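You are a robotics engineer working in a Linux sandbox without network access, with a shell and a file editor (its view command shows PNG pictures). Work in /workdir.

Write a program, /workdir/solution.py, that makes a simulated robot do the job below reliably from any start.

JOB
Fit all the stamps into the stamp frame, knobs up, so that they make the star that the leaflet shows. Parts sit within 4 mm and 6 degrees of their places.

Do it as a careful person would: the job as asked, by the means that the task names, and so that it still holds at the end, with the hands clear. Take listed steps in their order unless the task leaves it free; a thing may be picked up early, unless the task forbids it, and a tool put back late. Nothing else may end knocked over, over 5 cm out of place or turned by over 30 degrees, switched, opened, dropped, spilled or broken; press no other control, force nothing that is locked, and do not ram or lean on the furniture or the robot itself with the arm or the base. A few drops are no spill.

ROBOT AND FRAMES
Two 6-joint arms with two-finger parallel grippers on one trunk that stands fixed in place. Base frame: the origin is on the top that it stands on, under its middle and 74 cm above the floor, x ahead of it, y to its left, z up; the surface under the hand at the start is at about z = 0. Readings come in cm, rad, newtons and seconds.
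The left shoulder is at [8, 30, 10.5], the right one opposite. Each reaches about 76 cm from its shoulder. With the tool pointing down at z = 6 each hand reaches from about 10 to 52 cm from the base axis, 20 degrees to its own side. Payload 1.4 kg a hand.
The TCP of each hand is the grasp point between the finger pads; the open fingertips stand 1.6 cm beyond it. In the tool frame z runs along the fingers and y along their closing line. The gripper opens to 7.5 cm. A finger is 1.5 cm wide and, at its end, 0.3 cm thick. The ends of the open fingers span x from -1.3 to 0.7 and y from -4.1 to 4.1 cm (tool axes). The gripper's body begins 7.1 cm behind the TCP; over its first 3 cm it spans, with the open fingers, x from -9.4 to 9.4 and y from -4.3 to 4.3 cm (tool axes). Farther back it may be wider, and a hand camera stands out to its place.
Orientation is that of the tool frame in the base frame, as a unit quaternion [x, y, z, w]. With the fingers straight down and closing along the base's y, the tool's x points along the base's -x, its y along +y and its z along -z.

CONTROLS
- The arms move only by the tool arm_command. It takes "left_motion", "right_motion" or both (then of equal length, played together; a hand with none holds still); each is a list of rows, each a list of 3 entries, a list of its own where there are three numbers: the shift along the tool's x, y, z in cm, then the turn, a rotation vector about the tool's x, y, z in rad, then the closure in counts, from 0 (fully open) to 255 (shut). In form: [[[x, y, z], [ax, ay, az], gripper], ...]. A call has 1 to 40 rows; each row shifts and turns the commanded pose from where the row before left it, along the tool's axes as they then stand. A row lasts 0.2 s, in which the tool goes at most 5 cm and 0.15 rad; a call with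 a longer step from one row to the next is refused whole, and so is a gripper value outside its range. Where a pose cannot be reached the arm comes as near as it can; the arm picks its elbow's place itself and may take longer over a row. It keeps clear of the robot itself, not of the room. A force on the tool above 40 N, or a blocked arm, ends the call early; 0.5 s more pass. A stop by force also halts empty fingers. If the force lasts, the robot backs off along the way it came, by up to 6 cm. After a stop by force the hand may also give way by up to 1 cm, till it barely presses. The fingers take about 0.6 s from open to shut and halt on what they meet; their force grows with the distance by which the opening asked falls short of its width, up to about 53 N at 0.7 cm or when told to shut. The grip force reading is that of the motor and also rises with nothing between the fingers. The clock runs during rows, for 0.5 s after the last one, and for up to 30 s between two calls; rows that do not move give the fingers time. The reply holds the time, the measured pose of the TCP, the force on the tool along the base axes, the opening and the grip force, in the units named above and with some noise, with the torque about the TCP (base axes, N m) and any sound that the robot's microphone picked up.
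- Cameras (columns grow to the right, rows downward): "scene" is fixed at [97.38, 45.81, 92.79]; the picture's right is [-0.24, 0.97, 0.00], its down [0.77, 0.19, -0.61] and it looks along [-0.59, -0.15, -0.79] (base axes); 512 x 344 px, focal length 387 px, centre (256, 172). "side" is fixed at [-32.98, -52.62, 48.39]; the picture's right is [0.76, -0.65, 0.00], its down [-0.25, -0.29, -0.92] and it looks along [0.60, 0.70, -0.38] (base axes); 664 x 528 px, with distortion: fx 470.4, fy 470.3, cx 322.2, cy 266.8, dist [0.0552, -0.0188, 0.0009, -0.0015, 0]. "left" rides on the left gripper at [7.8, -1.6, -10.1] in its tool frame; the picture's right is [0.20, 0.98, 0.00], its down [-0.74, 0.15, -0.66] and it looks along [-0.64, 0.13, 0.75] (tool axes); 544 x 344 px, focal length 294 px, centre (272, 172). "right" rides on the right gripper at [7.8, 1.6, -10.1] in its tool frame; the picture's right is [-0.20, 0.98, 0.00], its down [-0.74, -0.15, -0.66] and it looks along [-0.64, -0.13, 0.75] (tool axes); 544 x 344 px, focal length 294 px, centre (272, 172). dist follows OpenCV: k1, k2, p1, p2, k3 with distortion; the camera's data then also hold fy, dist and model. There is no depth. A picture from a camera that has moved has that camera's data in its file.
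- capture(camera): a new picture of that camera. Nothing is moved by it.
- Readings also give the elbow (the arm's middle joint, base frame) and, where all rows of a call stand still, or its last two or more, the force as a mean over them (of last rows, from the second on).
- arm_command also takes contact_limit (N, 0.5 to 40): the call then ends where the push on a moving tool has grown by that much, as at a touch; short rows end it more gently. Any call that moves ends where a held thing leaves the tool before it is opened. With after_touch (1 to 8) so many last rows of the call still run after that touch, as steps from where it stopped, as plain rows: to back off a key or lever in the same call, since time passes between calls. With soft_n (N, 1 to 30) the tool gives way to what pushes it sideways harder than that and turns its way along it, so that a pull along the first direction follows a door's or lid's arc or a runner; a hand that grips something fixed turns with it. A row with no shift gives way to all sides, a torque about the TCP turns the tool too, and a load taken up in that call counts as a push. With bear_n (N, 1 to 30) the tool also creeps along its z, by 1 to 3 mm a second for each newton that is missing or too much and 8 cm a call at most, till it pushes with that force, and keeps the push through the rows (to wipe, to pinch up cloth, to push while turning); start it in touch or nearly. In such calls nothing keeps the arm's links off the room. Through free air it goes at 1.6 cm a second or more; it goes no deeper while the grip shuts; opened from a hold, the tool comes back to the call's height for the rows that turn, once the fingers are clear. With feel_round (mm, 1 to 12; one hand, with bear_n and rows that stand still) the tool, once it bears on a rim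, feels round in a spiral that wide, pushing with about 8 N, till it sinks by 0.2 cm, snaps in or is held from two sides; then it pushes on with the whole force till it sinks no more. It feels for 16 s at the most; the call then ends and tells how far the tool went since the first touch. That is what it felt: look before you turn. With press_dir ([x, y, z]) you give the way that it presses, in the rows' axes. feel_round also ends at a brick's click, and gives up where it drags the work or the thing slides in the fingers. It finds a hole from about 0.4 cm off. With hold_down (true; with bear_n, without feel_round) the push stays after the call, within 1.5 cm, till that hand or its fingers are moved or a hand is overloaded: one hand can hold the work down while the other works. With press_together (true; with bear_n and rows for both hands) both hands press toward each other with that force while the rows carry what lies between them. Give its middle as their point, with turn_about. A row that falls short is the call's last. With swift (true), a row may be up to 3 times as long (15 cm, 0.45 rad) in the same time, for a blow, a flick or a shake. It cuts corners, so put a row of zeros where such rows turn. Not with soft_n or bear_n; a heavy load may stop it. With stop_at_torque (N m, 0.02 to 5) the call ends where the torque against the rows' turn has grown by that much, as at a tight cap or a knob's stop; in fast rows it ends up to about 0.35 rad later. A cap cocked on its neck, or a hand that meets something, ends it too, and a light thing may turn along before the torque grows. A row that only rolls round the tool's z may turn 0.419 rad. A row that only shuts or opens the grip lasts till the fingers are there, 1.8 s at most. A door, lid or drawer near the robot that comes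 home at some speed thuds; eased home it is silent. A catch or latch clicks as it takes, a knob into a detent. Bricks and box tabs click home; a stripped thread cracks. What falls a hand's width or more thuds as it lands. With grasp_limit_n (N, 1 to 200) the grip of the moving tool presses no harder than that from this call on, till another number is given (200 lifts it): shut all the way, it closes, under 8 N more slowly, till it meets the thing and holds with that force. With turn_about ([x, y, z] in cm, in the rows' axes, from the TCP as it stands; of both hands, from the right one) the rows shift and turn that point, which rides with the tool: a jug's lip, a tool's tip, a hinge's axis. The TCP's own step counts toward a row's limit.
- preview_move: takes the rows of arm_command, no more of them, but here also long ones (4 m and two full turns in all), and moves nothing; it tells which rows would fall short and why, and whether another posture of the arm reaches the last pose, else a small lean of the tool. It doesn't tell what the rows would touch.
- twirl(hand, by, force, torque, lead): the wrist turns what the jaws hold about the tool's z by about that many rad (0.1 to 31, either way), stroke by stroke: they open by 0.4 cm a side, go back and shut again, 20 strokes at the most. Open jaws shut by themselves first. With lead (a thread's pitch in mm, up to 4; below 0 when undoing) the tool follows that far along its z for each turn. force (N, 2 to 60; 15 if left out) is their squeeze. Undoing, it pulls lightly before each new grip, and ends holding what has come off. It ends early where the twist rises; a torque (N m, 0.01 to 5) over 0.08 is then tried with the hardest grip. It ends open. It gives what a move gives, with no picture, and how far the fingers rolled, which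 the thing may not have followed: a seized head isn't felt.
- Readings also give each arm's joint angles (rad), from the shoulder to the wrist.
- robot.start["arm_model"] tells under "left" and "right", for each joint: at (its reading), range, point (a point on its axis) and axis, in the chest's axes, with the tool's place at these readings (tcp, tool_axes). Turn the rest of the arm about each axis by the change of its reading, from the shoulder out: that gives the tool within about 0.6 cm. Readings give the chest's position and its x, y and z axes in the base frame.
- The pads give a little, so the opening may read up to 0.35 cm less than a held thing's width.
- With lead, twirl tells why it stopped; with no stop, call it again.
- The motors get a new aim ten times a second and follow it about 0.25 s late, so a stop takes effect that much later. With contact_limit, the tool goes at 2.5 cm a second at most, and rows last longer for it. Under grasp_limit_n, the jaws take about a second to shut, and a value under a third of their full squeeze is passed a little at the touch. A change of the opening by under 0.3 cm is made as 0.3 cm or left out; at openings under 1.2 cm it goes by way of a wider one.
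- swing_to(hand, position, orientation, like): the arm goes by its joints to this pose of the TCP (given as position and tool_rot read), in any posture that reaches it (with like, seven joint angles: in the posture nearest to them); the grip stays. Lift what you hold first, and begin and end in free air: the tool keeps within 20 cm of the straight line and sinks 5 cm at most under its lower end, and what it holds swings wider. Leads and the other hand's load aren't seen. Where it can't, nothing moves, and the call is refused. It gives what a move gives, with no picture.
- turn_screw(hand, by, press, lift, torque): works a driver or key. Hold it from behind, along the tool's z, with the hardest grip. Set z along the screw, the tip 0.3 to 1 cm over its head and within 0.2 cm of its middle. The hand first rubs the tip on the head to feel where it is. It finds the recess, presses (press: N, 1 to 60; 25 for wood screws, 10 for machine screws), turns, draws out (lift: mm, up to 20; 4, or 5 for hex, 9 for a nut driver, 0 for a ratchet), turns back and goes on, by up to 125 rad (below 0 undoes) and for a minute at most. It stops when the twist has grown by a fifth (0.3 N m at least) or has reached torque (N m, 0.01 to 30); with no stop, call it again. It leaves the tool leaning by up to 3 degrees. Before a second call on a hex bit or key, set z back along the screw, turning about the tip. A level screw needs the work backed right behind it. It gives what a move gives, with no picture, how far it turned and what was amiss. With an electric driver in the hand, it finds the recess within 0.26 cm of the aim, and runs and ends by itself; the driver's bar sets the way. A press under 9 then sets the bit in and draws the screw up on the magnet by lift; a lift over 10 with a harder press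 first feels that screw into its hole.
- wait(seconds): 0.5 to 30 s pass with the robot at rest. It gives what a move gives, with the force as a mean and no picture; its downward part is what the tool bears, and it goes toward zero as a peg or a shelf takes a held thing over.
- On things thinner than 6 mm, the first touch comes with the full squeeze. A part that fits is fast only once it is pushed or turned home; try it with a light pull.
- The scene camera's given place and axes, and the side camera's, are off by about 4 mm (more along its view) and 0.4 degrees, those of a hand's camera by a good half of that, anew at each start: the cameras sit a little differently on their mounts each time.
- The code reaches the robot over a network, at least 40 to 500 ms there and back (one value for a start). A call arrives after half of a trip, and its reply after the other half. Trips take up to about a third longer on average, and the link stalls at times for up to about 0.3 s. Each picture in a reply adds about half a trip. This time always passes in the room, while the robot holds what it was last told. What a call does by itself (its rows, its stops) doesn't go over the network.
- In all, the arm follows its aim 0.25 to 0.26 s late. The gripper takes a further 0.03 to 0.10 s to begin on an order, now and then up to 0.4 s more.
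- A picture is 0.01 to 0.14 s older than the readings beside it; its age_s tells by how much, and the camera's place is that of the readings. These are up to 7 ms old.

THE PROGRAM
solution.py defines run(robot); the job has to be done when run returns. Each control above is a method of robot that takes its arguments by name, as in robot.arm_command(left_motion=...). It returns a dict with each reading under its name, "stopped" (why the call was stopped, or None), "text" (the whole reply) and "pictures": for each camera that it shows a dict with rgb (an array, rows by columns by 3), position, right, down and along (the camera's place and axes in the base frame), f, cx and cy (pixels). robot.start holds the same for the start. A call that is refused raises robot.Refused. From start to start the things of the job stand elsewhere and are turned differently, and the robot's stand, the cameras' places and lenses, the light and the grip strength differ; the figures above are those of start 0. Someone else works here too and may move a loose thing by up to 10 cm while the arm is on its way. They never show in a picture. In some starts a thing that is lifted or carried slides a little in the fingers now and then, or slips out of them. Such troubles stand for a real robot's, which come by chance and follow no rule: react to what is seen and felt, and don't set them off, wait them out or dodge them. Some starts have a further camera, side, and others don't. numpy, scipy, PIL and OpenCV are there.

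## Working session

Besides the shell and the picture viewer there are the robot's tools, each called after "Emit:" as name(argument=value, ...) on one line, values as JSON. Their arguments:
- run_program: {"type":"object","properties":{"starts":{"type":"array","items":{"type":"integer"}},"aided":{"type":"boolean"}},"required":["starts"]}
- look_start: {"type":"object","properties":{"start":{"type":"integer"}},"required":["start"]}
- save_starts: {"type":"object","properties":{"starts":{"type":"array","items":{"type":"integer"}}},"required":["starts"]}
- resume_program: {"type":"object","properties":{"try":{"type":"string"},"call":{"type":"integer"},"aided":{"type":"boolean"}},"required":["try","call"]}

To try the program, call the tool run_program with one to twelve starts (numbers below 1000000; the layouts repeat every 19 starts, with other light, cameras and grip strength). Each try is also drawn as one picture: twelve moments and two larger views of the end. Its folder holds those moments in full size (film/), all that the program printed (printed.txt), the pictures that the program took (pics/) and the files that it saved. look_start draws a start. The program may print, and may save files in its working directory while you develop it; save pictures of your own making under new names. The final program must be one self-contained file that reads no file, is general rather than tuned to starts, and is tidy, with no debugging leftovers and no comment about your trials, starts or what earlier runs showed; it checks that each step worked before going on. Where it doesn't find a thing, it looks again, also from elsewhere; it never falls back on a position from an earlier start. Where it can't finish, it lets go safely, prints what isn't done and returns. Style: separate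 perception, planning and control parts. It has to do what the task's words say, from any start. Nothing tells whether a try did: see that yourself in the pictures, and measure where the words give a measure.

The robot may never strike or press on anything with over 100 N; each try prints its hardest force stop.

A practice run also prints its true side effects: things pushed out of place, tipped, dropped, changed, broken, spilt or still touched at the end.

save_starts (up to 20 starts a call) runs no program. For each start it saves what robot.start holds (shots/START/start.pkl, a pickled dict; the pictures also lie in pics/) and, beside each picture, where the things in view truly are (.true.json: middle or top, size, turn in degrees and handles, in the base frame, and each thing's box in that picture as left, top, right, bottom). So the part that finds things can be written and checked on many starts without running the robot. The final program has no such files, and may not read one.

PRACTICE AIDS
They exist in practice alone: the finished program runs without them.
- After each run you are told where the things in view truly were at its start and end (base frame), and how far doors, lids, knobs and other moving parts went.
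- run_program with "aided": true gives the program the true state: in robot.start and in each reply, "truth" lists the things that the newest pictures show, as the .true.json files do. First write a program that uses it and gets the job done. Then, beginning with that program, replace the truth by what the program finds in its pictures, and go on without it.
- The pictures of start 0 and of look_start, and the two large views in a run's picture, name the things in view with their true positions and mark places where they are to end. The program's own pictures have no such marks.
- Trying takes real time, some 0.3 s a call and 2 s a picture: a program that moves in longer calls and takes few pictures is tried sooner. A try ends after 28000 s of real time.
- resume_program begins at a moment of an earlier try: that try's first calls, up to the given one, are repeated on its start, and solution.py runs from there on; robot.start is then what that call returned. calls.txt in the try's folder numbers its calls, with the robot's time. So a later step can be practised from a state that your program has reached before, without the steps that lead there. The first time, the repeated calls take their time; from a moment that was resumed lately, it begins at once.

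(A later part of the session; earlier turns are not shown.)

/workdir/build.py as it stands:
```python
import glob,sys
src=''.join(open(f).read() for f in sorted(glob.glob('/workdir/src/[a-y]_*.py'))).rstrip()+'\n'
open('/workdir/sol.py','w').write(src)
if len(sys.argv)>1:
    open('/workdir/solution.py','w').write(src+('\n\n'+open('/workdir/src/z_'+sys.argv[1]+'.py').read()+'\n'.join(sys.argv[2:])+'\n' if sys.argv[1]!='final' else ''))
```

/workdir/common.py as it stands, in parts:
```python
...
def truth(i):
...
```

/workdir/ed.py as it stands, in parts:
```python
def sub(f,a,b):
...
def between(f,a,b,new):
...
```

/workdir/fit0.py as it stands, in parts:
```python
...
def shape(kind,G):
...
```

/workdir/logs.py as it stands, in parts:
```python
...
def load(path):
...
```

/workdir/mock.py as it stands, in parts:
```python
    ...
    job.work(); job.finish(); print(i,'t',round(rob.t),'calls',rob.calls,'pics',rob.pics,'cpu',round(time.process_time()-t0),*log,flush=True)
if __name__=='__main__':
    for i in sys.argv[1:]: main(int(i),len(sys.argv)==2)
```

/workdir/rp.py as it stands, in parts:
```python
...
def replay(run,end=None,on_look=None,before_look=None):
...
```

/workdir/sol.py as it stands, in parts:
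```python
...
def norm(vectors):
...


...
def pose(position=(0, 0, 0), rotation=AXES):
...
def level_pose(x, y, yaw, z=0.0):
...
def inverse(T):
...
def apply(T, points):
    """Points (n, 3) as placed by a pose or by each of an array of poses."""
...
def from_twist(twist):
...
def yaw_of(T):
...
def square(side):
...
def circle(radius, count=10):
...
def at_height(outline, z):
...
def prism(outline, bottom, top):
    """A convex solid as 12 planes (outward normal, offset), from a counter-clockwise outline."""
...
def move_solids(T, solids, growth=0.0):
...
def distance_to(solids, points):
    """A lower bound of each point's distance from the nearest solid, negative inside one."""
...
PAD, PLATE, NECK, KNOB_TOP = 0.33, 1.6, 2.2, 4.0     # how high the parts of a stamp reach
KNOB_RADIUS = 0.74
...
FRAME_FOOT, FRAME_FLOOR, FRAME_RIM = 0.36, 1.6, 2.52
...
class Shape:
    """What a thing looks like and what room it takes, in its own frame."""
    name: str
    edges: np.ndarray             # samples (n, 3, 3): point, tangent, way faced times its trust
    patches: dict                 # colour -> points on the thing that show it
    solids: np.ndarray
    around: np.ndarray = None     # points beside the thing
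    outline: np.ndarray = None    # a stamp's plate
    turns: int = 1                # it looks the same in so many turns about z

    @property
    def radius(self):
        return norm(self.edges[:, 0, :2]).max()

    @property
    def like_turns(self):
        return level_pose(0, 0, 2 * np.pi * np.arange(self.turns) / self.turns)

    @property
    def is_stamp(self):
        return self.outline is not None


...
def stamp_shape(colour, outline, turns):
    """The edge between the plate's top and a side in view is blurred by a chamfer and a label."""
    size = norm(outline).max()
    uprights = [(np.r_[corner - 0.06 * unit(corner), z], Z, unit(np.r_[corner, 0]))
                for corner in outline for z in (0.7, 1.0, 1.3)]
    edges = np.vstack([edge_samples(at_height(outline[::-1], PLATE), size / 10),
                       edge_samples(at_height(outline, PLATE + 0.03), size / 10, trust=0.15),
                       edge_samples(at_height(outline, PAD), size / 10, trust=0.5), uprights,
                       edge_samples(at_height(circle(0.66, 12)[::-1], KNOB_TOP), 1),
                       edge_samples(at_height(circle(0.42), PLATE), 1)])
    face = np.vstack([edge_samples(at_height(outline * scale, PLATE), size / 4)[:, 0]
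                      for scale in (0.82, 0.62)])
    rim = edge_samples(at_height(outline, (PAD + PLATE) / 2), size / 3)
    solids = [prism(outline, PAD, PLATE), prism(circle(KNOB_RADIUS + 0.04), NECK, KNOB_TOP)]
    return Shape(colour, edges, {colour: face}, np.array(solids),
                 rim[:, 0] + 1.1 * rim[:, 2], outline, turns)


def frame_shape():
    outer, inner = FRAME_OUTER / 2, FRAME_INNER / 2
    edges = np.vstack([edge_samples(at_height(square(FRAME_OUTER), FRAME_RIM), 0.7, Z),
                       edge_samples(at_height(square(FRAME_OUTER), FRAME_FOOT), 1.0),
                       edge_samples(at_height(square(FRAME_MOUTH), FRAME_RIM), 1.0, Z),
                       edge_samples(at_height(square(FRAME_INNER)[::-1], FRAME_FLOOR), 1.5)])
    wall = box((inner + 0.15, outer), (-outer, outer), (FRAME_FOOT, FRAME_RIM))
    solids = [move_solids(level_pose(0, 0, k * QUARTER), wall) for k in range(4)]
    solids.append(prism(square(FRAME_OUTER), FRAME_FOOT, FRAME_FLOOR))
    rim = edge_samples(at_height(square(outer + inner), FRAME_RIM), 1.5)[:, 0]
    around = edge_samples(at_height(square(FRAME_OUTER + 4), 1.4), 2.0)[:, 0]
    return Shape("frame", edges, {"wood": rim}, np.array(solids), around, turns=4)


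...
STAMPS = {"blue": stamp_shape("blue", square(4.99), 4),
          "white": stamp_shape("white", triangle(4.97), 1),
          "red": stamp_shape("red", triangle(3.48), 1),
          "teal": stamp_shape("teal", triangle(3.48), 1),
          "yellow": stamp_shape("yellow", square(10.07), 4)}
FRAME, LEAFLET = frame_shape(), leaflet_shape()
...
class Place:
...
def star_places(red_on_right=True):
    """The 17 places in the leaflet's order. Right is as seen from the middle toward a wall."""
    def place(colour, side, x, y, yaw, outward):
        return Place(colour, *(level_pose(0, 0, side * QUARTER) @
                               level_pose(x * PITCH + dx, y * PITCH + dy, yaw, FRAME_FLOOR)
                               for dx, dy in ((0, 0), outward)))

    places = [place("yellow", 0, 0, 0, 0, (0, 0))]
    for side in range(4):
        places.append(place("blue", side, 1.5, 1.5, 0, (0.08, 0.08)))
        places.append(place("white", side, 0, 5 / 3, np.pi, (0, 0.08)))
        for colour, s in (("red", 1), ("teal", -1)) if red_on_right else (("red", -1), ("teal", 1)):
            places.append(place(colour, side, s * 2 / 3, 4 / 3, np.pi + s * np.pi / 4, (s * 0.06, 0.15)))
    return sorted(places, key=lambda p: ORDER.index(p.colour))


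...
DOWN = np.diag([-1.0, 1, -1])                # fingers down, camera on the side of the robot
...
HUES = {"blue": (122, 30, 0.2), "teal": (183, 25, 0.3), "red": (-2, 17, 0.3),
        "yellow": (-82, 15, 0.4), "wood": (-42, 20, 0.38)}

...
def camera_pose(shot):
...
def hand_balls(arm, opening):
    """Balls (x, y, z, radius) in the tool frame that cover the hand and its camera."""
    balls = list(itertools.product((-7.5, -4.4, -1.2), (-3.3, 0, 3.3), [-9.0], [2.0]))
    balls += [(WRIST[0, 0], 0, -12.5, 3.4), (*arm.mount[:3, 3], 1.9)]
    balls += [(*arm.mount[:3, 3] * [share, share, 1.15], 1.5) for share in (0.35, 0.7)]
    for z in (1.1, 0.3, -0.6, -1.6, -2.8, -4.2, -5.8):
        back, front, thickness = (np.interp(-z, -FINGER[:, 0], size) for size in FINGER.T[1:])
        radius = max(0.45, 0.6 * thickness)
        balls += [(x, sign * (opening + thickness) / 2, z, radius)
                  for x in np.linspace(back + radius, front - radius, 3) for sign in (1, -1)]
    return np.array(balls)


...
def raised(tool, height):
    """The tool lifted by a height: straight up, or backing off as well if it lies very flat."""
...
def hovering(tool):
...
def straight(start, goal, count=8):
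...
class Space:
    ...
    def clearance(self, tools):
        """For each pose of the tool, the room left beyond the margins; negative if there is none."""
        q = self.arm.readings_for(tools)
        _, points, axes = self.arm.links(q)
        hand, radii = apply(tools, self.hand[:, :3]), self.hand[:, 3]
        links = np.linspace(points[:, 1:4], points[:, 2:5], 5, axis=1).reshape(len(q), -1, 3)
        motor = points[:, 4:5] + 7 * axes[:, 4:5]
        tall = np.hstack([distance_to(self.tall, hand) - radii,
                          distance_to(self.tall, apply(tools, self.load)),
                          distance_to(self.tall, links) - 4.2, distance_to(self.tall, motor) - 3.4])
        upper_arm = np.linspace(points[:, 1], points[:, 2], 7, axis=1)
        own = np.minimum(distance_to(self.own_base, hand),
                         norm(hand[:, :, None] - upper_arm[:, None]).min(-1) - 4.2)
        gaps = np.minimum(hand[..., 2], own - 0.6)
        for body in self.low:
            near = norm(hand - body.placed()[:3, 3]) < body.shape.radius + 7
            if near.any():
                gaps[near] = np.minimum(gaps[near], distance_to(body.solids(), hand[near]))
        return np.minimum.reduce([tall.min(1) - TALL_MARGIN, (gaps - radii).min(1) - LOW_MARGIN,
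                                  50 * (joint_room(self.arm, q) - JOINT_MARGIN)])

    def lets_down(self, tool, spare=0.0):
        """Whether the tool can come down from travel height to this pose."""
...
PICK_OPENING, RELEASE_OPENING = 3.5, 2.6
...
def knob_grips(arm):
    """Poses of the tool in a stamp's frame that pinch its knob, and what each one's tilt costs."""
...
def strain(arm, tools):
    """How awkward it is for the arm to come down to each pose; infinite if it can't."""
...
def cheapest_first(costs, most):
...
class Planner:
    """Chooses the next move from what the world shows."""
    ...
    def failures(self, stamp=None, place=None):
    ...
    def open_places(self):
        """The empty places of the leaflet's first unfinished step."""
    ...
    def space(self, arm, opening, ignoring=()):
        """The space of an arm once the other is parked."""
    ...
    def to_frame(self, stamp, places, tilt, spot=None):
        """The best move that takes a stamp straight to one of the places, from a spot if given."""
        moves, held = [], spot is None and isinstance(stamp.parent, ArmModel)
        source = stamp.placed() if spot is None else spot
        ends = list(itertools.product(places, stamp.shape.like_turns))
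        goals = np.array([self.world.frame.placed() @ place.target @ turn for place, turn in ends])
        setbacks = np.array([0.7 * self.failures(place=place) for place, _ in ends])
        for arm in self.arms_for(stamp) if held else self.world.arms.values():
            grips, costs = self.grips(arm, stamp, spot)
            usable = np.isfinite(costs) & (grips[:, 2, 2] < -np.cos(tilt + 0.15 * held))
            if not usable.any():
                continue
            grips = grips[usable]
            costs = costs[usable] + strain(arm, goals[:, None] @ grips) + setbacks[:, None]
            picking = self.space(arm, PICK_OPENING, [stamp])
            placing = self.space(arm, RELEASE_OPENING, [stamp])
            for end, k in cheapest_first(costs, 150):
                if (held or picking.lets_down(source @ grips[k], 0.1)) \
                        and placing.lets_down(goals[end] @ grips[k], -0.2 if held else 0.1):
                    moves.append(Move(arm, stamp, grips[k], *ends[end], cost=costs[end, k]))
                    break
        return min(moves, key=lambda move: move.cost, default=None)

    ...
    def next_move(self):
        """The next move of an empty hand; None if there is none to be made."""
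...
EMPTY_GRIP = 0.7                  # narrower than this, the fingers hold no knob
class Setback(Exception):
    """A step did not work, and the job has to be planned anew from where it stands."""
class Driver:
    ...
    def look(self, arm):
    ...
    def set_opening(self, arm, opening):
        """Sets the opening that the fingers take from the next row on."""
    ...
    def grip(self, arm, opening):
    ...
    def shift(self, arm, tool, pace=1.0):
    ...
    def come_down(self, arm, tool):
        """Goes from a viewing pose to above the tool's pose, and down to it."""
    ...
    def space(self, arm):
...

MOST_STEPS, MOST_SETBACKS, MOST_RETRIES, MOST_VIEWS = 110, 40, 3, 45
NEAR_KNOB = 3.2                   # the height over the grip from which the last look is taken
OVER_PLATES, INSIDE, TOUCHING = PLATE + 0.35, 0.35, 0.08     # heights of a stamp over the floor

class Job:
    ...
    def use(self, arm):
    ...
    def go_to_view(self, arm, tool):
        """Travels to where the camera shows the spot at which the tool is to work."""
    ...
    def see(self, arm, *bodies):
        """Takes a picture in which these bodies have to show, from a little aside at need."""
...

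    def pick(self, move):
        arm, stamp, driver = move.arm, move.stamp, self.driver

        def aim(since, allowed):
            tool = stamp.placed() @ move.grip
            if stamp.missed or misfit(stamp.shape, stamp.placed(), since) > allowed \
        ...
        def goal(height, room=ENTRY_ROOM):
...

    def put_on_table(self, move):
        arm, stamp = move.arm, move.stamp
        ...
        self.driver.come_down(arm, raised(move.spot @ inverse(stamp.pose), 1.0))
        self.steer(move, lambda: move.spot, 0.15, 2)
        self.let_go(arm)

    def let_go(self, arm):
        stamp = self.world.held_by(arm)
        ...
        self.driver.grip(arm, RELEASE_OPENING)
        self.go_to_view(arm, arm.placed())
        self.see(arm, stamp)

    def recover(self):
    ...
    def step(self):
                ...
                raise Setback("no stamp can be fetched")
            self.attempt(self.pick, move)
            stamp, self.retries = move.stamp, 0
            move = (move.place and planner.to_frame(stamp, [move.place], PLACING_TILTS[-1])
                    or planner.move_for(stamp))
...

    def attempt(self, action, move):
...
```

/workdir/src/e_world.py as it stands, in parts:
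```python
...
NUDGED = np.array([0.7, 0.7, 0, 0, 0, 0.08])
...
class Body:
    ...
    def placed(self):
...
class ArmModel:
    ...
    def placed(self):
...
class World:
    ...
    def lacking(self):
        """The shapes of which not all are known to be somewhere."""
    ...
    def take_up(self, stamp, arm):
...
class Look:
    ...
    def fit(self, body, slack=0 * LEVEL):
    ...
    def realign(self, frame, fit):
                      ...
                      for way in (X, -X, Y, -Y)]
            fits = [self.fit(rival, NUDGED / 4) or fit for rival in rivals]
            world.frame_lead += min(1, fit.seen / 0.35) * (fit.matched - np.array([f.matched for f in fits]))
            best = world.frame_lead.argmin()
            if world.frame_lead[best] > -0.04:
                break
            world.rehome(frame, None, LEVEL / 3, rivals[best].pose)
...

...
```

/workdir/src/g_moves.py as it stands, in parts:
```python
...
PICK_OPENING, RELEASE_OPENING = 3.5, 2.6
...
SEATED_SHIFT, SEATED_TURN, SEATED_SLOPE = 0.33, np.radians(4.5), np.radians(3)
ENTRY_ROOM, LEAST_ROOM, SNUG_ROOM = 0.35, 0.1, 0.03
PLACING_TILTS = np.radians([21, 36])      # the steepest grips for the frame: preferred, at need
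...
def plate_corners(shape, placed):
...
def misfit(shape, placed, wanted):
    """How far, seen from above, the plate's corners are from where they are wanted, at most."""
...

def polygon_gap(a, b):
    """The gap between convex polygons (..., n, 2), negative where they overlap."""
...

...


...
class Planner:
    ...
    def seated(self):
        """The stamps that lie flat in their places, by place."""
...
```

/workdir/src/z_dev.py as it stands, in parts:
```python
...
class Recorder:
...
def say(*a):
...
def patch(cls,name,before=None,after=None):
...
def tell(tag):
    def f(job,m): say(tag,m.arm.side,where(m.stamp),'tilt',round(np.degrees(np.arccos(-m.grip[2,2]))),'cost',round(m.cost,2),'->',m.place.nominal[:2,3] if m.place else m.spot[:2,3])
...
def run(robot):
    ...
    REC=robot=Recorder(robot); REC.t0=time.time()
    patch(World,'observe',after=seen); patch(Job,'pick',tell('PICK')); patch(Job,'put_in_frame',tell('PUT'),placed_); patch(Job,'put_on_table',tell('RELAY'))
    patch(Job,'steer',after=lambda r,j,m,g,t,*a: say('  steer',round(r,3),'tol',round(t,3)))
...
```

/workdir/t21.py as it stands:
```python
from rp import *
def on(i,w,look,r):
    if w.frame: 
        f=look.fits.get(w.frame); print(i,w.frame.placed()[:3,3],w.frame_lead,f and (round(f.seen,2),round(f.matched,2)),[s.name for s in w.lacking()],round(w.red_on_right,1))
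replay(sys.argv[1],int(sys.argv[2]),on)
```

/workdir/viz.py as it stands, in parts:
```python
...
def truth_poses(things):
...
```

View /workdir/v/b.png

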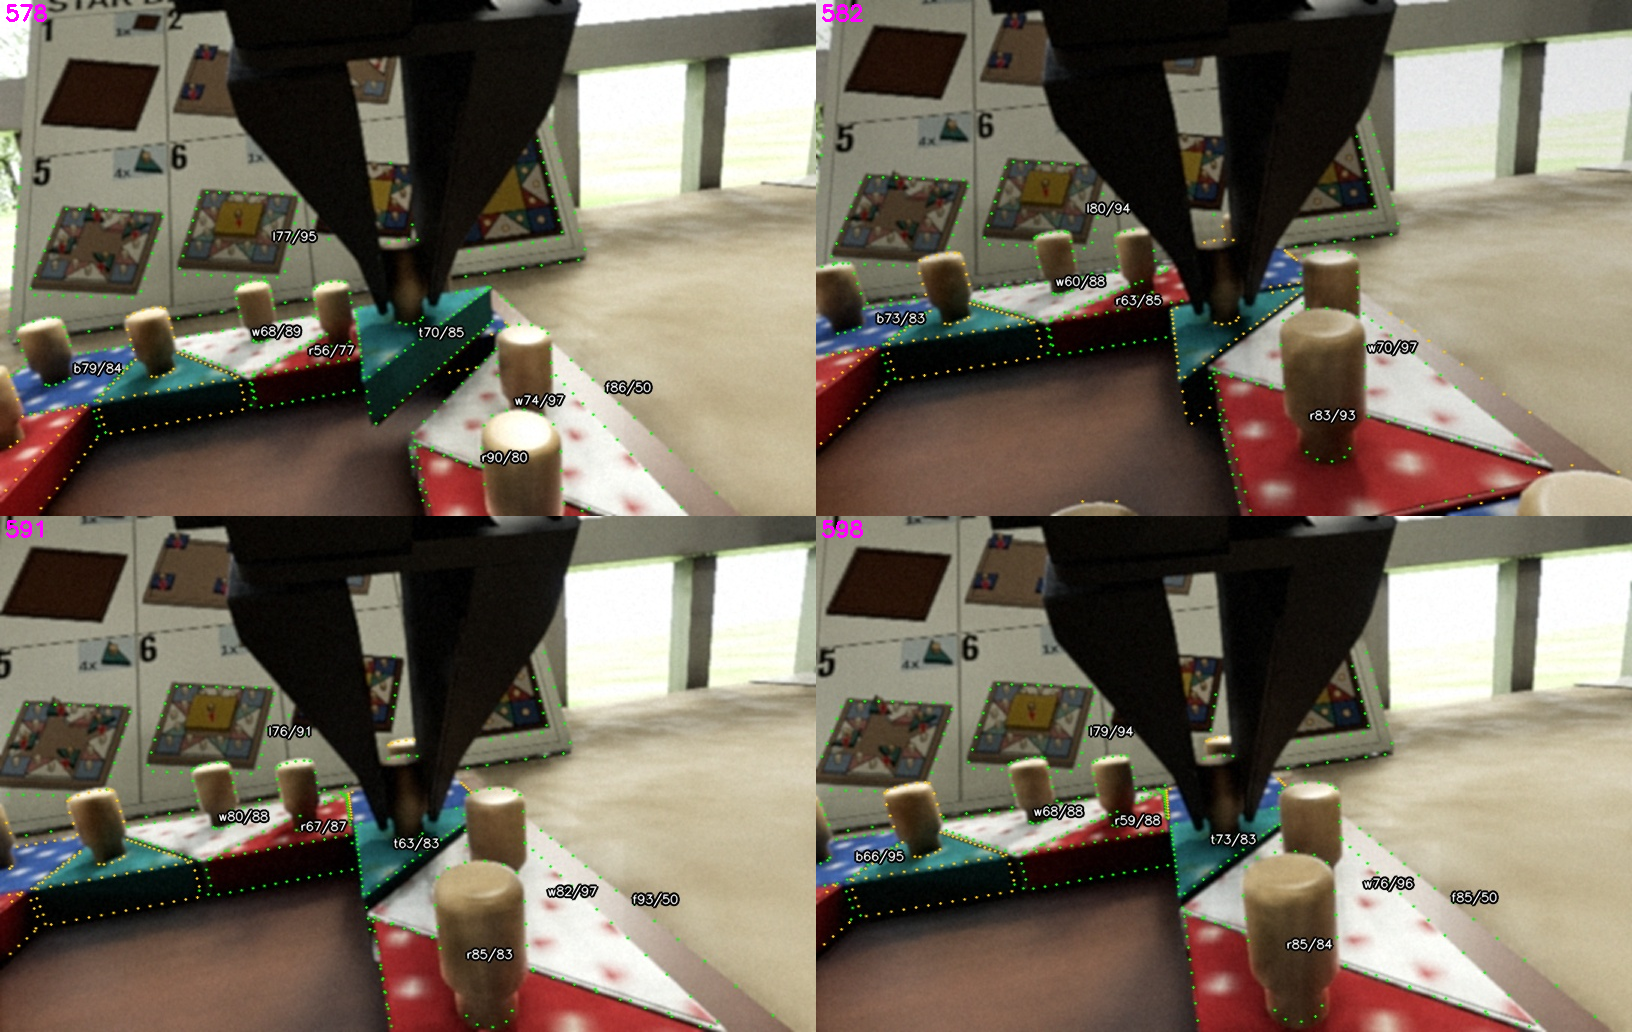

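View /workdir/v/a.png

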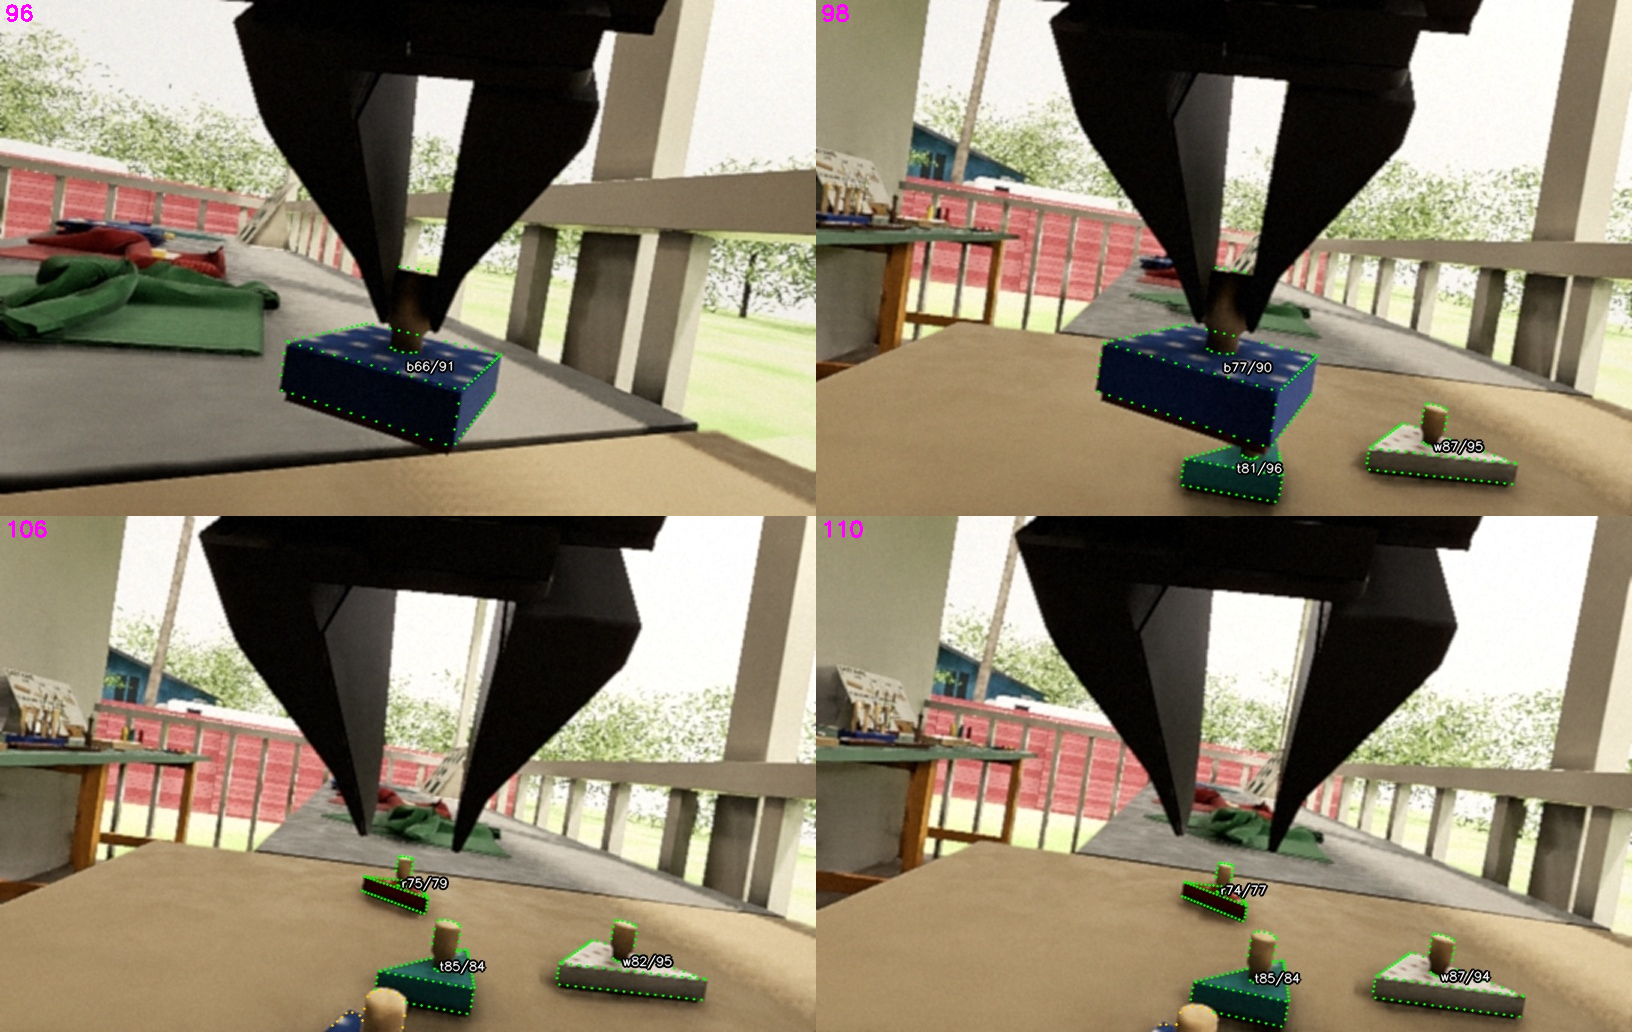

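```bash
cd /workdir && export OMP_NUM_THREADS=1 && cat > wc.py <<'E'
# cached world states of a run
import pickle,os; from rp import *
SH={'frame':FRAME,'leaflet':LEAFLET,**STAMPS}
class P(pickle.Pickler):
    def persistent_id(s,o): return next((k for k,v in SH.items() if v is o),None) if isinstance(o,Shape) else None
class U(pickle.Unpickler):
    def persistent_load(s,k): return SH[k]
def world_at(run,*ends):
    os.makedirs('cache',exist_ok=True); f=lambda e:f'cache/{run}_{e}.pkl'
    todo=[e for e in ends if not os.path.exists(f(e))]
    if todo:
        def on(i,w,look,r):
            if i in todo:
                with open(f(i),'wb') as h: P(h).dump(w)
        replay(run,max(todo)+1,on)
    ws=[U(open(f(e),'rb')).load() for e in ends]
    return ws[0] if len(ws)==1 else ws
if __name__=='__main__': world_at(sys.argv[1],*map(int,sys.argv[2:]))
E
(timeout 570 python wc.py 009_start3 85 282 496 521 564 601 663 711 736 830 &) ; timeout 570 python wc.py 009_start1 87 370 393 442; cat > t22.py <<'E'
from wc import *
w=world_at('009_start1',442); p=Planner(w); pl=p.open_places()[0]; s=[s for s in w.stamps if s.shape.name=='red' and s.parent is None][0]
arm=w.arms['left']; g,c=knob_grips(arm); goal=w.frame.placed()@pl.target; c=c+strain(arm,goal@g); sp=p.space(arm,RELEASE_OPENING,[s])
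print(arm.fingers.pose[:3,3])
for k, in cheapest_first(c,40): print(round(np.degrees(np.arccos(-g[k,2,2]))),round(np.degrees(yaw_of(g[k]@pose(rotation=DOWN)))),round(c[k],2),sp.clearance(straight(hovering(goal@g[k]),goal@g[k],6)))
E
python t22.py
```

```text
[ 0.06 -0.04 -0.12]
10 45 0.17 [ 2.94  1.72  1.22  0.67  0.44 -0.05]
10 52 0.17 [ 2.94  2.13  1.22  0.71  0.44 -0.05]
10 37 0.17 [ 2.94  1.72  1.22  0.66  0.46 -0.05]
10 60 0.18 [ 3.04  2.44  1.22  0.78  0.48 -0.05]
10 30 0.18 [ 2.94  1.73  1.22  0.67  0.51 -0.05]
10 67 0.19 [ 3.66  2.44  1.22  0.83  0.64 -0.05]
10 22 0.2 [ 2.94  2.18  1.22  0.65  0.58 -0.05]
10 75 0.21 [ 3.66  2.44  1.22  1.    0.82 -0.05]
10 15 0.23 [ 2.94  2.44  1.22  0.63  0.58 -0.05]
10 82 0.24 [ 3.67  2.44  1.33  1.02  0.8  -0.05]
10 7 0.26 [ 3.53  2.44  1.22  0.63  0.41 -0.05]
10 90 0.27 [ 3.67  2.44  1.39  1.02  0.8  -0.05]
0 45 0.29 [ 3.69  2.46  1.23  0.64  0.49 -0.08]
0 52 0.29 [ 3.69  2.46  1.23  0.66  0.52 -0.08]
0 37 0.29 [ 3.69  2.46  1.23  0.64  0.49 -0.08]
0 60 0.29 [ 3.69  2.46  1.23  0.72  0.64 -0.08]
10 0 0.3 [ 3.66  2.44  1.22  0.65  0.35 -0.05]
0 30 0.3 [ 3.69  2.46  1.23  0.66  0.52 -0.08]
0 67 0.3 [ 3.69  2.46  1.23  0.85  0.81 -0.08]
0 22 0.31 [ 3.69  2.46  1.23  0.66  0.57 -0.08]
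0 75 0.31 [ 3.69  2.46  1.23  0.93  0.93 -0.08]
10 97 0.32 [ 3.67  2.44  1.5   1.04  0.8  -0.05]
0 15 0.32 [ 3.69  2.46  1.23  0.65  0.46 -0.08]
0 82 0.33 [ 3.69  2.46  1.23  0.9   0.71 -0.08]
10 -8 0.34 [ 3.66  2.44  1.22  0.7   0.34 -0.05]
0 7 0.34 [ 3.69  2.46  1.23  0.66  0.43 -0.08]
0 90 0.35 [ 3.69  2.46  1.4   0.94  0.51 -0.08]
0 0 0.37 [ 3.69  2.46  1.23  0.7   0.33 -0.08]
10 105 0.37 [ 3.67  2.44  1.63  1.14  0.8  -0.05]
0 97 0.38 [ 3.69  2.46  1.59  1.01  0.46 -0.08]
0 -8 0.4 [ 3.69  2.46  1.23  0.76  0.32 -0.08]
10 -15 0.4 [ 3.66  2.44  1.22  0.77  0.36 -0.05]
0 105 0.41 [ 3.69  2.46  1.72  1.1   0.49 -0.08]
10 112 0.43 [ 3.67  2.44  1.78  1.26  0.8  -0.05]
0 -15 0.43 [ 3.69  2.46  1.23  0.79  0.33 -0.14]
0 112 0.44 [ 3.69  2.46  1.88  1.22  0.58 -0.08]
10 -23 0.46 [ 3.66  2.44  1.28  0.86  0.41 -0.05]
20 45 0.47 [ 1.17  0.03  0.03  0.03  0.03 -0.01]
0 -23 0.47 [ 3.69  2.46  1.23  0.79  0.38 -0.17]
20 52 0.47 [ 1.16  0.91  0.91  0.76  0.4  -0.01]
```

```bash
cd /workdir && export OMP_NUM_THREADS=1 && ls runs && cat viz.py common.py logs.py | head -70 && cat > t23.py <<'E'
from viz import *; from logs import load; from common import *
import glob
np.set_printoptions(precision=2,suppress=True,linewidth=200)
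for run in sorted(glob.glob('runs/00[4679]_*')):
    st=int(run.split('start')[1]); F=[T for k,T in truth_poses(truth(st)) if k=='frame'][0]; F=level_pose(*F[:2,3],yaw_of(F))
    L=load(run+'/log.pkl'); acc={}
    for n,kw,r,dt,note in L[1:90]:
        if n=='capture' and kw['camera'] in('left','right'):
            s=r['pictures'][kw['camera']]; cam=inverse(camera_pose(s)); 
            for nm,pts in (('floor',np.vstack([at_height(square(k),1.6) for k in (6,10,14,17)])),('table',FRAME.around[:]*[1.15,1.15,0])):
                p=apply(cam@F,pts); uv=(np.array([s['cx'],s['cy']])+s['f']*p[:,:2]/p[:,2:]).astype(int)
                ok=(p[:,2]>3)&(uv>0).all(1)&(uv<[544,344]).all(1); c=s['rgb'][uv[ok,1],uv[ok,0]].astype(float); c=c[c.max(1)>60]
                l=np.log(c+12); a,b=l[:,0]-l[:,1],l[:,2]-l[:,1]; acc.setdefault((kw['camera'][0],nm),[]).append(np.c_[np.degrees(np.arctan2(b,a)),np.hypot(a,b)])
    print(run[5:],*(f"{k} {np.percentile(np.vstack(v),[20,50,80],axis=0).T.round(2).ravel()}" for k,v in acc.items() if len(np.vstack(v))>10),sep='\n   ')
E
timeout 500 python t23.py
```

```text
002_start7
003_start0
004_start0
004_start12
004_start5
004_start6
005_start10
005_start3
006_start10
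006_start3
007_start10
007_start3
008_start10
009_start1
009_start3
from sol import *
import sol
def overlay(look,shot,sc=1.5,all_=True):
    im=cv2.resize(shot['rgb'][...,::-1],None,fx=sc,fy=sc,interpolation=cv2.INTER_CUBIC); pic=look.picture
    cam=inverse(look.arm.camera.placed()); txt=[]
    for c in cv2.findContours(pic.clear,cv2.RETR_LIST,cv2.CHAIN_APPROX_SIMPLE)[0]: cv2.polylines(im,[(c*sc).astype(np.int32)],True,(255,0,255),1)
    for b in look.world.things()+[look.arm.fingers]:
        if b is look.arm.fingers and b not in look.fits: continue
        P=cam@b.placed(); e=facing_edges(b.shape,inverse(P)[:3,3]); pts=apply(P,e[:,0]); ok=pts[:,2]>2
        if b is not look.arm.fingers: ok&=pic.shows(pts)&in_sight(np.zeros(3),pts,np.vstack([look.blockers(b),move_solids(P,b.shape.solids,-.09)]))
        if not ok.any(): continue
        f=look.fits.get(b); col=(0,255,0) if f else (0,0,255) if b.missed else (0,200,255)
        uv=pic.pixels(pts[ok])
        for p in uv: cv2.circle(im,tuple(np.round(((p+.5)*sc-.5)*16).astype(int)),12,col,-1,cv2.LINE_AA,4)
        if f: txt.append((uv.mean(0)*sc,f'{b.shape.name[0]}{f.matched*100:.0f}/{f.colour*100:.0f}'))
    im=np.ascontiguousarray(im[::-1,::-1])
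    for p,t in txt:
        o=(int(im.shape[1]-p[0]),int(im.shape[0]-p[1])); cv2.putText(im,t,o,0,.4,(0,0,0),3,cv2.LINE_AA); cv2.putText(im,t,o,0,.4,(255,255,255),1,cv2.LINE_AA)
    return im
def truth_poses(things):
    out=[]
    for t in things:
        k={'stamp frame':'frame','small square stamp':'sq','large triangle stamp':'lt','small triangle stamp':'st'}.get(t['name'],'ysq' if 'square' in t['name'] else None)
        if k is None: continue
        R=about(Z,np.radians(t['yaw'])); c=np.r_[t['centre'][:2],t['centre'][2]]
        if k=='lt': c=c+R@[0,-4.96/6,0]
        if k=='st': c=c+R@[-4.91/6,-4.91/6,0]; R=R@about(Z,np.radians(135))
        out.append((k,pose(c,R)))
    return out
KIND={'blue':'sq','white':'lt','red':'st','teal':'st','frame':'frame','yellow':'ysq'}
import pickle, json, glob, numpy as np, cv2
def start(i): return pickle.load(open(f'/workdir/shots/{i}/start.pkl','rb'))
def truth(i):
    T={}
    for f in glob.glob(f'/workdir/shots/{i}/pics/*.true.json'):
        for t in json.load(open(f))['things']:
            T[(t['name'],tuple(t['centre']))]=t
    return list(T.values())
def project(p,X):
    X=np.asarray(X,float); d=X-p['position']
    z=d@p['along']; x=d@p['right']/z; y=d@p['down']/z
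    if 'dist' in p:
        k1,k2,p1,p2,k3=p['dist']; r2=x*x+y*y; s=1+k1*r2+k2*r2*r2+k3*r2**3
        x,y=x*s+2*p1*x*y+p2*(r2+2*x*x), y*s+p1*(r2+2*y*y)+2*p2*x*y
    return np.stack([p['cx']+p['f']*x,p['cy']+p.get('fy',p['f'])*y],-1)
def ortho(p,x0,x1,y0,y1,z,res):
    xs=np.arange(x1,x0,-res); ys=np.arange(y1,y0,-res)
    X,Y=np.meshgrid(xs,ys,indexing='ij')
    uv=project(p,np.stack([X,Y,X*0+z],-1)).astype(np.float32)
    return cv2.remap(p['rgb'],uv[...,0],uv[...,1],cv2.INTER_CUBIC)
import pickle
def load(path):
    out=[]
    with open(path,'rb') as f:
        while True:
            try: out.append(pickle.load(f))
            except EOFError: break
    return out
004_start0
   ('r', 'floor') [-41.98 -39.16 -36.3    0.49   0.55   0.6 ]
   ('r', 'table') [-60.35 -58.6  -56.16   0.26   0.31   0.35]
   ('l', 'floor') [-43.81 -42.   -40.49   0.52   0.57   0.62]
   ('l', 'table') [-67.01 -64.86 -59.98   0.22   0.26   0.31]
004_start12
   ('l', 'floor') [-41.94 -39.15 -36.35   0.18   0.24   0.37]
   ('l', 'table') [-63.73 -61.62 -59.76   0.15   0.18   0.25]
   ('r', 'floor') [-44.54 -40.   -37.05   0.28   0.41   0.51]
   ('r', 'table') [-70.87 -69.22 -66.49   0.17   0.21   0.26]
004_start5
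   ('r', 'floor') [-38.76 -37.   -34.09   0.3    0.35   0.41]
   ('r', 'table') [-87.51 -70.01 -65.5    0.12   0.24   0.3 ]
   ('l', 'floor') [-43.77 -36.59 -33.03   0.32   0.37   0.54]
   ('l', 'table') [-78.06 -71.17 -67.86   0.14   0.23   0.28]
004_start6
   ('r', 'floor') [-44.66 -40.94 -37.8    0.42   0.5    0.64]
   ('r', 'table') [-67.52 -64.17 -40.98   0.21   0.27   0.48]
   ('l', 'floor') [-43.51 -38.51 -34.37   0.25   0.47   0.6 ]
   ('l', 'table') [-61.35 -56.8  -48.97   0.21   0.33   0.41]
006_start10
   ('l', 'floor') [-30.29 -27.45 -20.4    0.27   0.3    0.37]
   ('l', 'table') [-68.05 -63.21 -48.38   0.19   0.21   0.45]
   ('r', 'floor') [-36.55 -32.98 -29.16   0.38   0.44   0.54]
   ('r', 'table') [-60.54 -57.56 -39.22   0.26   0.31   0.5 ]
006_start3
   ('l', 'floor') [-37.44 -34.48 -30.87   0.16   0.23   0.27]
   ('l', 'table') [-71.48 -39.24 -30.69   0.14   0.19   0.32]
   ('r', 'floor') [-45.34 -39.82 -36.43   0.25   0.34   0.52]
   ('r', 'table') [-73.27 -69.82 -37.45   0.18   0.21   0.28]
007_start10
   ('l', 'floor') [-39.28 -33.62 -28.35   0.24   0.38   0.52]
   ('l', 'table') [-66.22 -63.48 -38.29   0.19   0.21   0.33]
   ('r', 'floor') [-35.2  -31.13 -28.05   0.34   0.42   0.54]
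   ('r', 'table') [-60.77 -54.39 -37.24   0.27   0.31   0.51]
007_start3
   ('l', 'floor') [-39.33 -35.02 -31.26   0.15   0.21   0.31]
   ('l', 'table') [-71.9  -67.22 -33.11   0.16   0.19   0.29]
   ('r', 'floor') [-42.1  -38.79 -35.     0.3    0.36   0.43]
   ('r', 'table') [-73.98 -71.58 -43.23   0.17   0.21   0.35]
009_start1
   ('l', 'floor') [-38.4  -35.92 -32.73   0.34   0.38   0.46]
   ('l', 'table') [-67.32 -65.09 -62.37   0.26   0.3    0.36]
009_start3
   ('l', 'floor') [-39.84 -36.26 -31.72   0.12   0.23   0.29]
   ('l', 'table') [-73.14 -69.04 -36.49   0.12   0.19   0.24]
   ('r', 'floor') [-42.67 -38.15 -34.14   0.26   0.31   0.39]
   ('r', 'table') [-72.87 -69.46 -37.08   0.19   0.23   0.36]
```

```bash
cd /workdir && cat ed.py && cat > p3.py <<'E'
from ed import *
sub('d_pictures','"wood": (-42, 20, 0.38)','"wood": (-35, 17, 0.18)')
sub('e_world','''            fits = [self.fit(rival, NUDGED / 4) or fit for rival in rivals]
            world.frame_lead += min(1, fit.seen / 0.35) * (fit.matched - np.array([f.matched for f in fits]))
''','''            fits = [self.fit(rival, NUDGED / 4) or fit for rival in rivals]
            leads = [0.12 if norm((rival.pose @ from_twist(f.twist) - here)[:2, 3]) < 0.4
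                     else fit.matched - f.matched for rival, f in zip(rivals, fits)]
            world.frame_lead += min(1, fit.seen / 0.35) * np.array(leads)
''')
sub('b_things','''    around: np.ndarray = None     # points beside the thing
''','''    around: np.ndarray = None     # points beside the thing
    bulk: np.ndarray = None       # what the fingers keep their margin from
''')
sub('b_things','''    solids = [prism(outline, PAD, PLATE), prism(circle(KNOB_RADIUS + 0.04), NECK, KNOB_TOP)]
    return Shape(colour, edges, {colour: face}, np.array(solids),
                 rim[:, 0] + 1.1 * rim[:, 2], outline, turns)
''','''    knob = prism(circle(KNOB_RADIUS + 0.04), NECK, KNOB_TOP)
    solids, bulk = (np.array([prism(outline, PAD, top), knob]) for top in (PLATE, PLATE - 0.3))
    return Shape(colour, edges, {colour: face}, solids, rim[:, 0] + 1.1 * rim[:, 2], bulk, outline, turns)
''')
sub('b_things','np.array(solids), around, turns=4)','np.array(solids), around, np.array(solids), turns=4)')
sub('b_things','''1.5, 1.5, 0, (0.08, 0.08))''','''1.5, 1.5, 0, (0.1, 0.1))''')
sub('b_things','''np.pi, (0, 0.08))''','''np.pi, (0, 0.11))''')
sub('b_things','''(s * 0.06, 0.15)''','''(s * 0.07, 0.17)''')
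sub('f_paths','''                gaps[near] = np.minimum(gaps[near], distance_to(body.solids(), hand[near]))''',
'''                bulk = move_solids(body.placed(), body.shape.bulk)
                gaps[near] = np.minimum(gaps[near], distance_to(bulk, hand[near]))''')
sub('f_paths','''    balls = list(itertools.product((-7.5''','''    balls = list(itertools.product((-7.5''')
sub('f_paths','''        balls += [(x, sign * (opening + thickness) / 2, z, radius)
''','''        balls += [(*arm.fingers.pose[:3, 3] + [x, sign * (opening + thickness) / 2, z], radius)
''')
sub('g_moves','ENTRY_ROOM, LEAST_ROOM, SNUG_ROOM = 0.35, 0.1, 0.03','ENTRY_ROOM, LEAST_ROOM, SNUG_ROOM = 0.35, 0.12, -0.02')
between('h_control','    def pick(self, move):','    def put_on_table(self, move):','''    def take_hold(self, move):
        """Finds the stamp once more, brings the fingers round its knob and shuts them."""
        arm, stamp, driver = move.arm, move.stamp, self.driver

        def aim(since, allowed):
            tool = stamp.placed() @ move.grip
            if stamp.missed or misfit(stamp.shape, stamp.placed(), since) > allowed \\
                    or not self.planner.space(arm, PICK_OPENING, [stamp]).lets_down(tool, -0.3):
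                raise Setback("the stamp lies differently than planned")
            return tool

        self.use(arm)
        driver.set_opening(arm, PICK_OPENING)
        self.go_to_view(arm, stamp.placed() @ move.grip)
        before = stamp.placed()
        self.see(arm, stamp)
        aim(before, 2.5)
        driver.come_down(arm, stamp.placed() @ raised(move.grip, NEAR_KNOB))
        before = stamp.placed()
        driver.look(arm)
        tool = aim(before, 1.0)
        for _ in range(4):
            driver.shift(arm, tool)
            miss = norm(arm.placed()[:3, 3] - tool[:3, 3])
            if miss < (0.1 if stamp.parent else 0.2):
                break
        if miss > 0.45:
            raise Setback("the fingers did not get to the knob")
        driver.grip(arm, 0)
        if not EMPTY_GRIP < arm.opening < 2 * KNOB_RADIUS + 0.4:
            raise Setback("the fingers did not close on the knob")
        self.world.take_up(stamp, arm)
        self.retries = 0

    def pick(self, move):
        self.take_hold(move)
        self.driver.shift(move.arm, hovering(move.arm.placed()))
        self.driver.look(move.arm)

    def steer(self, move, goal, tolerance, looks):
        """Brings the held stamp to goal() by readings and pictures; returns what it is off by."""
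        arm, stamp = move.arm, move.stamp

        def error():
            corners = plate_corners(stamp.shape, stamp.placed()) - plate_corners(stamp.shape, wanted)
            return max(norm(corners[:, :2]).max(), np.abs(corners[:, 2]).max() / 3)

        wanted = goal()
        for _ in range(looks):
            for _ in range(4):
                self.driver.shift(arm, wanted @ inverse(stamp.pose))
                if error() < 0.8 * tolerance:
                    break
            self.see(arm, *((stamp, self.world.frame) if move.place else ()))
            wanted = goal()
            if error() < tolerance:
                break
        return error()

    def over_place(self, move, height, room=ENTRY_ROOM):
        """The stamp's pose at a height over its place, shifted so that it has up to so much room."""
        entry = self.planner.entry(move.place, move.stamp, room)[0]
        return self.world.frame.placed() @ pose(height * Z) @ entry @ move.turn

    def enter(self, move):
        """Lines the stamp up and takes it down past its neighbours' edges; False if it stays out."""
        arm, stamp = move.arm, move.stamp
        room = self.planner.entry(move.place, stamp)[1]
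        if room < 0:
            raise Setback("the place has no room")
        if self.steer(move, lambda: self.over_place(move, OVER_PLATES),
                      np.clip(0.5 * room, 0.06, 0.2), 4) > max(room, 0.15):
            return False
        for height in (PLATE - 0.1, PLATE - 0.4, PLATE - 0.7) * bool(room < 0.3) + (INSIDE,):
            wanted = self.over_place(move, height)
            self.driver.shift(arm, wanted @ inverse(stamp.pose), 0.4)
            if stamp.placed()[2, 3] > wanted[2, 3] + 0.35:
                break
        self.see(arm, stamp)
        corners = plate_corners(stamp.shape, inverse(self.world.frame.placed()) @ stamp.placed())
        return corners[:, 2].max() < FRAME_FLOOR + INSIDE + 0.4

    def settle(self, move):
        """Slides the held stamp, just over the floor, snugly into its place and lets go of it."""
        if self.steer(move, lambda: self.over_place(move, OVER_FLOOR, SNUG_ROOM), 0.07, 3) > 0.3:
            raise Setback("the stamp did not get to its place")
        self.let_go(move.arm)
        self.see(move.arm, move.stamp)
        if self.planner.seated().get(move.place) is not move.stamp:
            raise Setback("the stamp does not sit in its place")

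    def put_in_frame(self, move):
        arm, stamp, frame = move.arm, move.stamp, self.world.frame
        expected = self.over_place(move, 0)
        self.go_to_view(arm, expected @ inverse(stamp.pose))
        self.see(arm, stamp, frame)
        if misfit(stamp.shape, self.over_place(move, 0), expected) > 1.5 or FRAME in self.world.lacking():
            raise Setback("the frame has moved")
        self.driver.come_down(arm, self.over_place(move, OVER_PLATES + 0.5) @ inverse(stamp.pose))
        for _ in range(MOST_ENTRIES):
            if self.enter(move):
                return self.settle(move)
            rise = self.over_place(move, OVER_PLATES + 0.5)[2, 3] - stamp.placed()[2, 3]
            self.driver.shift(arm, pose(rise * Z) @ arm.placed())
            self.see(arm, stamp)
        raise Setback("the stamp does not go in")

    def readjust(self, move):
        """Moves a stamp that is already between its neighbours, without lifting it out."""
        self.take_hold(move)
        self.driver.look(move.arm)
        self.settle(move)

''')
sub('h_control','''        self.steer(move, lambda: move.spot, 0.15, 2)
        self.let_go(arm)
''','''        self.steer(move, lambda: move.spot, 0.15, 2)
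        self.let_go(arm)
        self.driver.look(arm)
''')
sub('h_control','''        self.go_to_view(arm, arm.placed())
        self.see(arm, stamp)
''','''        self.go_to_view(arm, arm.placed())
''')
sub('h_control','''MOST_STEPS, MOST_SETBACKS, MOST_RETRIES, MOST_VIEWS = 110, 40, 3, 45''','''MOST_STEPS, MOST_SETBACKS, MOST_RETRIES, MOST_ENTRIES, MOST_VIEWS = 110, 40, 3, 3, 45''')
sub('h_control','''OVER_PLATES, INSIDE, TOUCHING = PLATE + 0.35, 0.35, 0.08 ''','''OVER_PLATES, INSIDE, OVER_FLOOR = PLATE + 0.3, 0.45, 0.2''')
sub('h_control','''            self.attempt(self.pick, move)
            stamp, self.retries = move.stamp, 0
''','''            stamp = move.stamp
            if move.place and lies_in(stamp, world.frame, move.place.nominal @ move.turn):
                self.attempt(self.readjust, move)
                return False
            self.attempt(self.pick, move)
''')
sub('g_moves','''def polygon_gap(a, b):''','''def lies_in(stamp, frame, place):
    """Whether a stamp lies flat on the frame's floor, near enough to a pose to be slid there."""
    return stamp.parent is frame and misfit(stamp.shape, stamp.pose, place) < 1.2 \\
        and plate_corners(stamp.shape, stamp.pose)[:, 2].max() < FRAME_FLOOR + 0.35


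def polygon_gap(a, b):''')
E
python p3.py && grep -n "def to_frame" -A8 src/g_moves.py | head -12
```

```text
def sub(f,a,b):
    f='/workdir/src/'+f if '/' not in f else f
    s=open(f).read(); assert s.count(a)==1,(f,s.count(a),a); open(f,'w').write(s.replace(a,b))
def between(f,a,b,new):
    f='/workdir/src/'+f if '/' not in f else f
    s=open(f).read(); i=s.index(a); j=s.index(b,i) if b else len(s); open(f,'w').write(s[:i]+new+s[j:])Traceback (most recent call last):
  File "/workdir/p3.py", line 2, in <module>
    sub('d_pictures','"wood": (-42, 20, 0.38)','"wood": (-35, 17, 0.18)')
    ~~~^^^^^^^^^^^^^^^^^^^^^^^^^^^^^^^^^^^^^^^^^^^^^^^^^^^^^^^^^^^^^^^^^^
  File "/workdir/ed.py", line 3, in sub
    s=open(f).read(); assert s.count(a)==1,(f,s.count(a),a); open(f,'w').write(s.replace(a,b))
      ~~~~^^^
FileNotFoundError: [Errno 2] No such file or directory: '/workdir/src/d_pictures'
```

```bash
cd /workdir && export OMP_NUM_THREADS=1 && sed -i "s#f='/workdir/src/'+f if '/' not in f else f#f='/workdir/src/'+f.removesuffix('.py')+'.py' if '/' not in f else f#" ed.py && python p3.py && python - <<'E'
from ed import *
sub('g_moves','''        setbacks = np.array([0.7 * self.failures(place=place) for place, _ in ends])
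''','''        extras = np.array([0.7 * self.failures(place=place)
                           - 3 * lies_in(stamp, self.world.frame, place.nominal @ turn) for place, turn in ends])
''')
sub('g_moves','+ setbacks[:, None]','+ extras[:, None]')
sub('z_dev',"patch(Job,'put_in_frame',tell('PUT'),placed_);","patch(Job,'put_in_frame',tell('PUT'),placed_); patch(Job,'readjust',tell('ADJUST'),placed_); patch(Job,'enter',after=lambda r,j,m: say('  enter' if r else 'ENTRY FAILED',round(j.planner.entry(m.place,m.stamp)[1],2)));")
E
python build.py dev MOST_SETBACKS=10 && cat > t22.py <<'E'
from wc import *
for run,e in (('009_start1',370),('009_start1',393),('009_start1',442),('009_start3',496),('009_start3',521),('009_start3',564),('009_start3',601)):
    w=world_at(run,e)
    for s in w.stamps: s.shape=STAMPS[s.shape.name]
    p=Planner(w); t=time.time(); m=p.next_move(); print(run,e,m.arm.side,m.stamp.shape.name,m.stamp.placed()[:3,3],round(np.degrees(np.arccos(-m.grip[2,2]))),m.place and m.place.nominal[:2,3],round(time.time()-t,1),[round(p.entry(pl,None)[1],2) for pl in p.open_places()])
E
python t22.py; timeout 400 python t21.py 009_start3 30; timeout 200 python mock.py 1 3
```

```text
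009_start1 370 left red [32.82 11.17 -0.03] 10 [3.39 6.77] 0.1 [np.float64(0.35), np.float64(0.35), np.float64(0.35)]
009_start1 393 left red [32.82 11.17 -0.02] 10 [-6.77  3.39] 0.1 [np.float64(0.35), np.float64(0.35)]
009_start1 442 left red [32.81 11.16 -0.02] 10 [-6.77  3.39] 0.0 [np.float64(0.35)]
009_start3 496 left teal [26.21  1.71  0.  ] 10 [-3.39  6.77] 0.1 [np.float64(0.35), np.float64(0.36), np.float64(0.35)]
009_start3 521 left teal [26.21  1.71  0.  ] 10 [6.77 3.39] 0.1 [np.float64(0.35), np.float64(0.35)]
009_start3 564 left teal [28.75  2.2   0.  ] 0 [ 3.39 -6.77] 0.1 [np.float64(0.35)]
009_start3 601 left white [38.72 20.22  1.7 ] 10 [ 8.47 -0.  ] 2.3 [np.float64(0.08)]
7 [30.06 20.12 -0.  ] [ 0.    0.01 -0.01  0.31] (0.4, 0.94) ['frame', 'blue', 'white', 'red', 'teal', 'yellow'] 4.6
9 [30.06 20.12 -0.  ] [ 0.    0.01 -0.01  0.31] None ['frame', 'blue', 'white', 'red', 'teal', 'yellow'] 4.6
11 [30.2  19.96  0.  ] [ 0.    0.09 -0.01  0.31] (0.32, 0.89) ['frame', 'blue', 'white', 'red', 'teal', 'yellow'] 4.8
13 [30.23 19.94  0.  ] [0.   0.65 0.34 0.31] (0.74, 0.92) ['frame', 'blue', 'white', 'red', 'teal', 'yellow'] 4.8
15 [30.24 19.93 -0.  ] [0.61 0.65 0.34 0.31] (0.56, 0.84) ['white', 'red', 'yellow'] 4.8
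17 [30.21 19.94  0.  ] [0.61 0.65 0.34 0.31] None ['white', 'red', 'yellow'] 4.8
19 [30.21 19.95  0.  ] [0.61 0.65 0.34 0.31] None ['white', 'yellow'] 4.8
21 [30.22 19.95  0.  ] [0.61 0.65 0.34 0.31] (0.66, 0.83) ['white', 'yellow'] 4.8
23 [30.22 19.95  0.  ] [0.61 0.65 0.34 0.31] (0.55, 0.88) ['white', 'yellow'] 5.6
25 [30.26 19.97  0.  ] [0.61 0.65 0.34 0.31] None ['white', 'yellow'] 5.6
27 [30.26 19.96  0.  ] [0.61 0.65 0.34 0.31] (0.23, 1.0) [] 5.6
29 [30.27 19.96  0.  ] [0.61 0.65 0.34 0.31] None [] 5.6
Setback: no way is free
All stamps sit in their places.
1 t 517 calls 306 pics 193 cpu 16 search15 l48 r10 r20 r20 l35 l52 l35
All stamps sit in their places.
3 t 522 calls 299 pics 182 cpu 17 search12 r28 r0 r10 r10 r10
```

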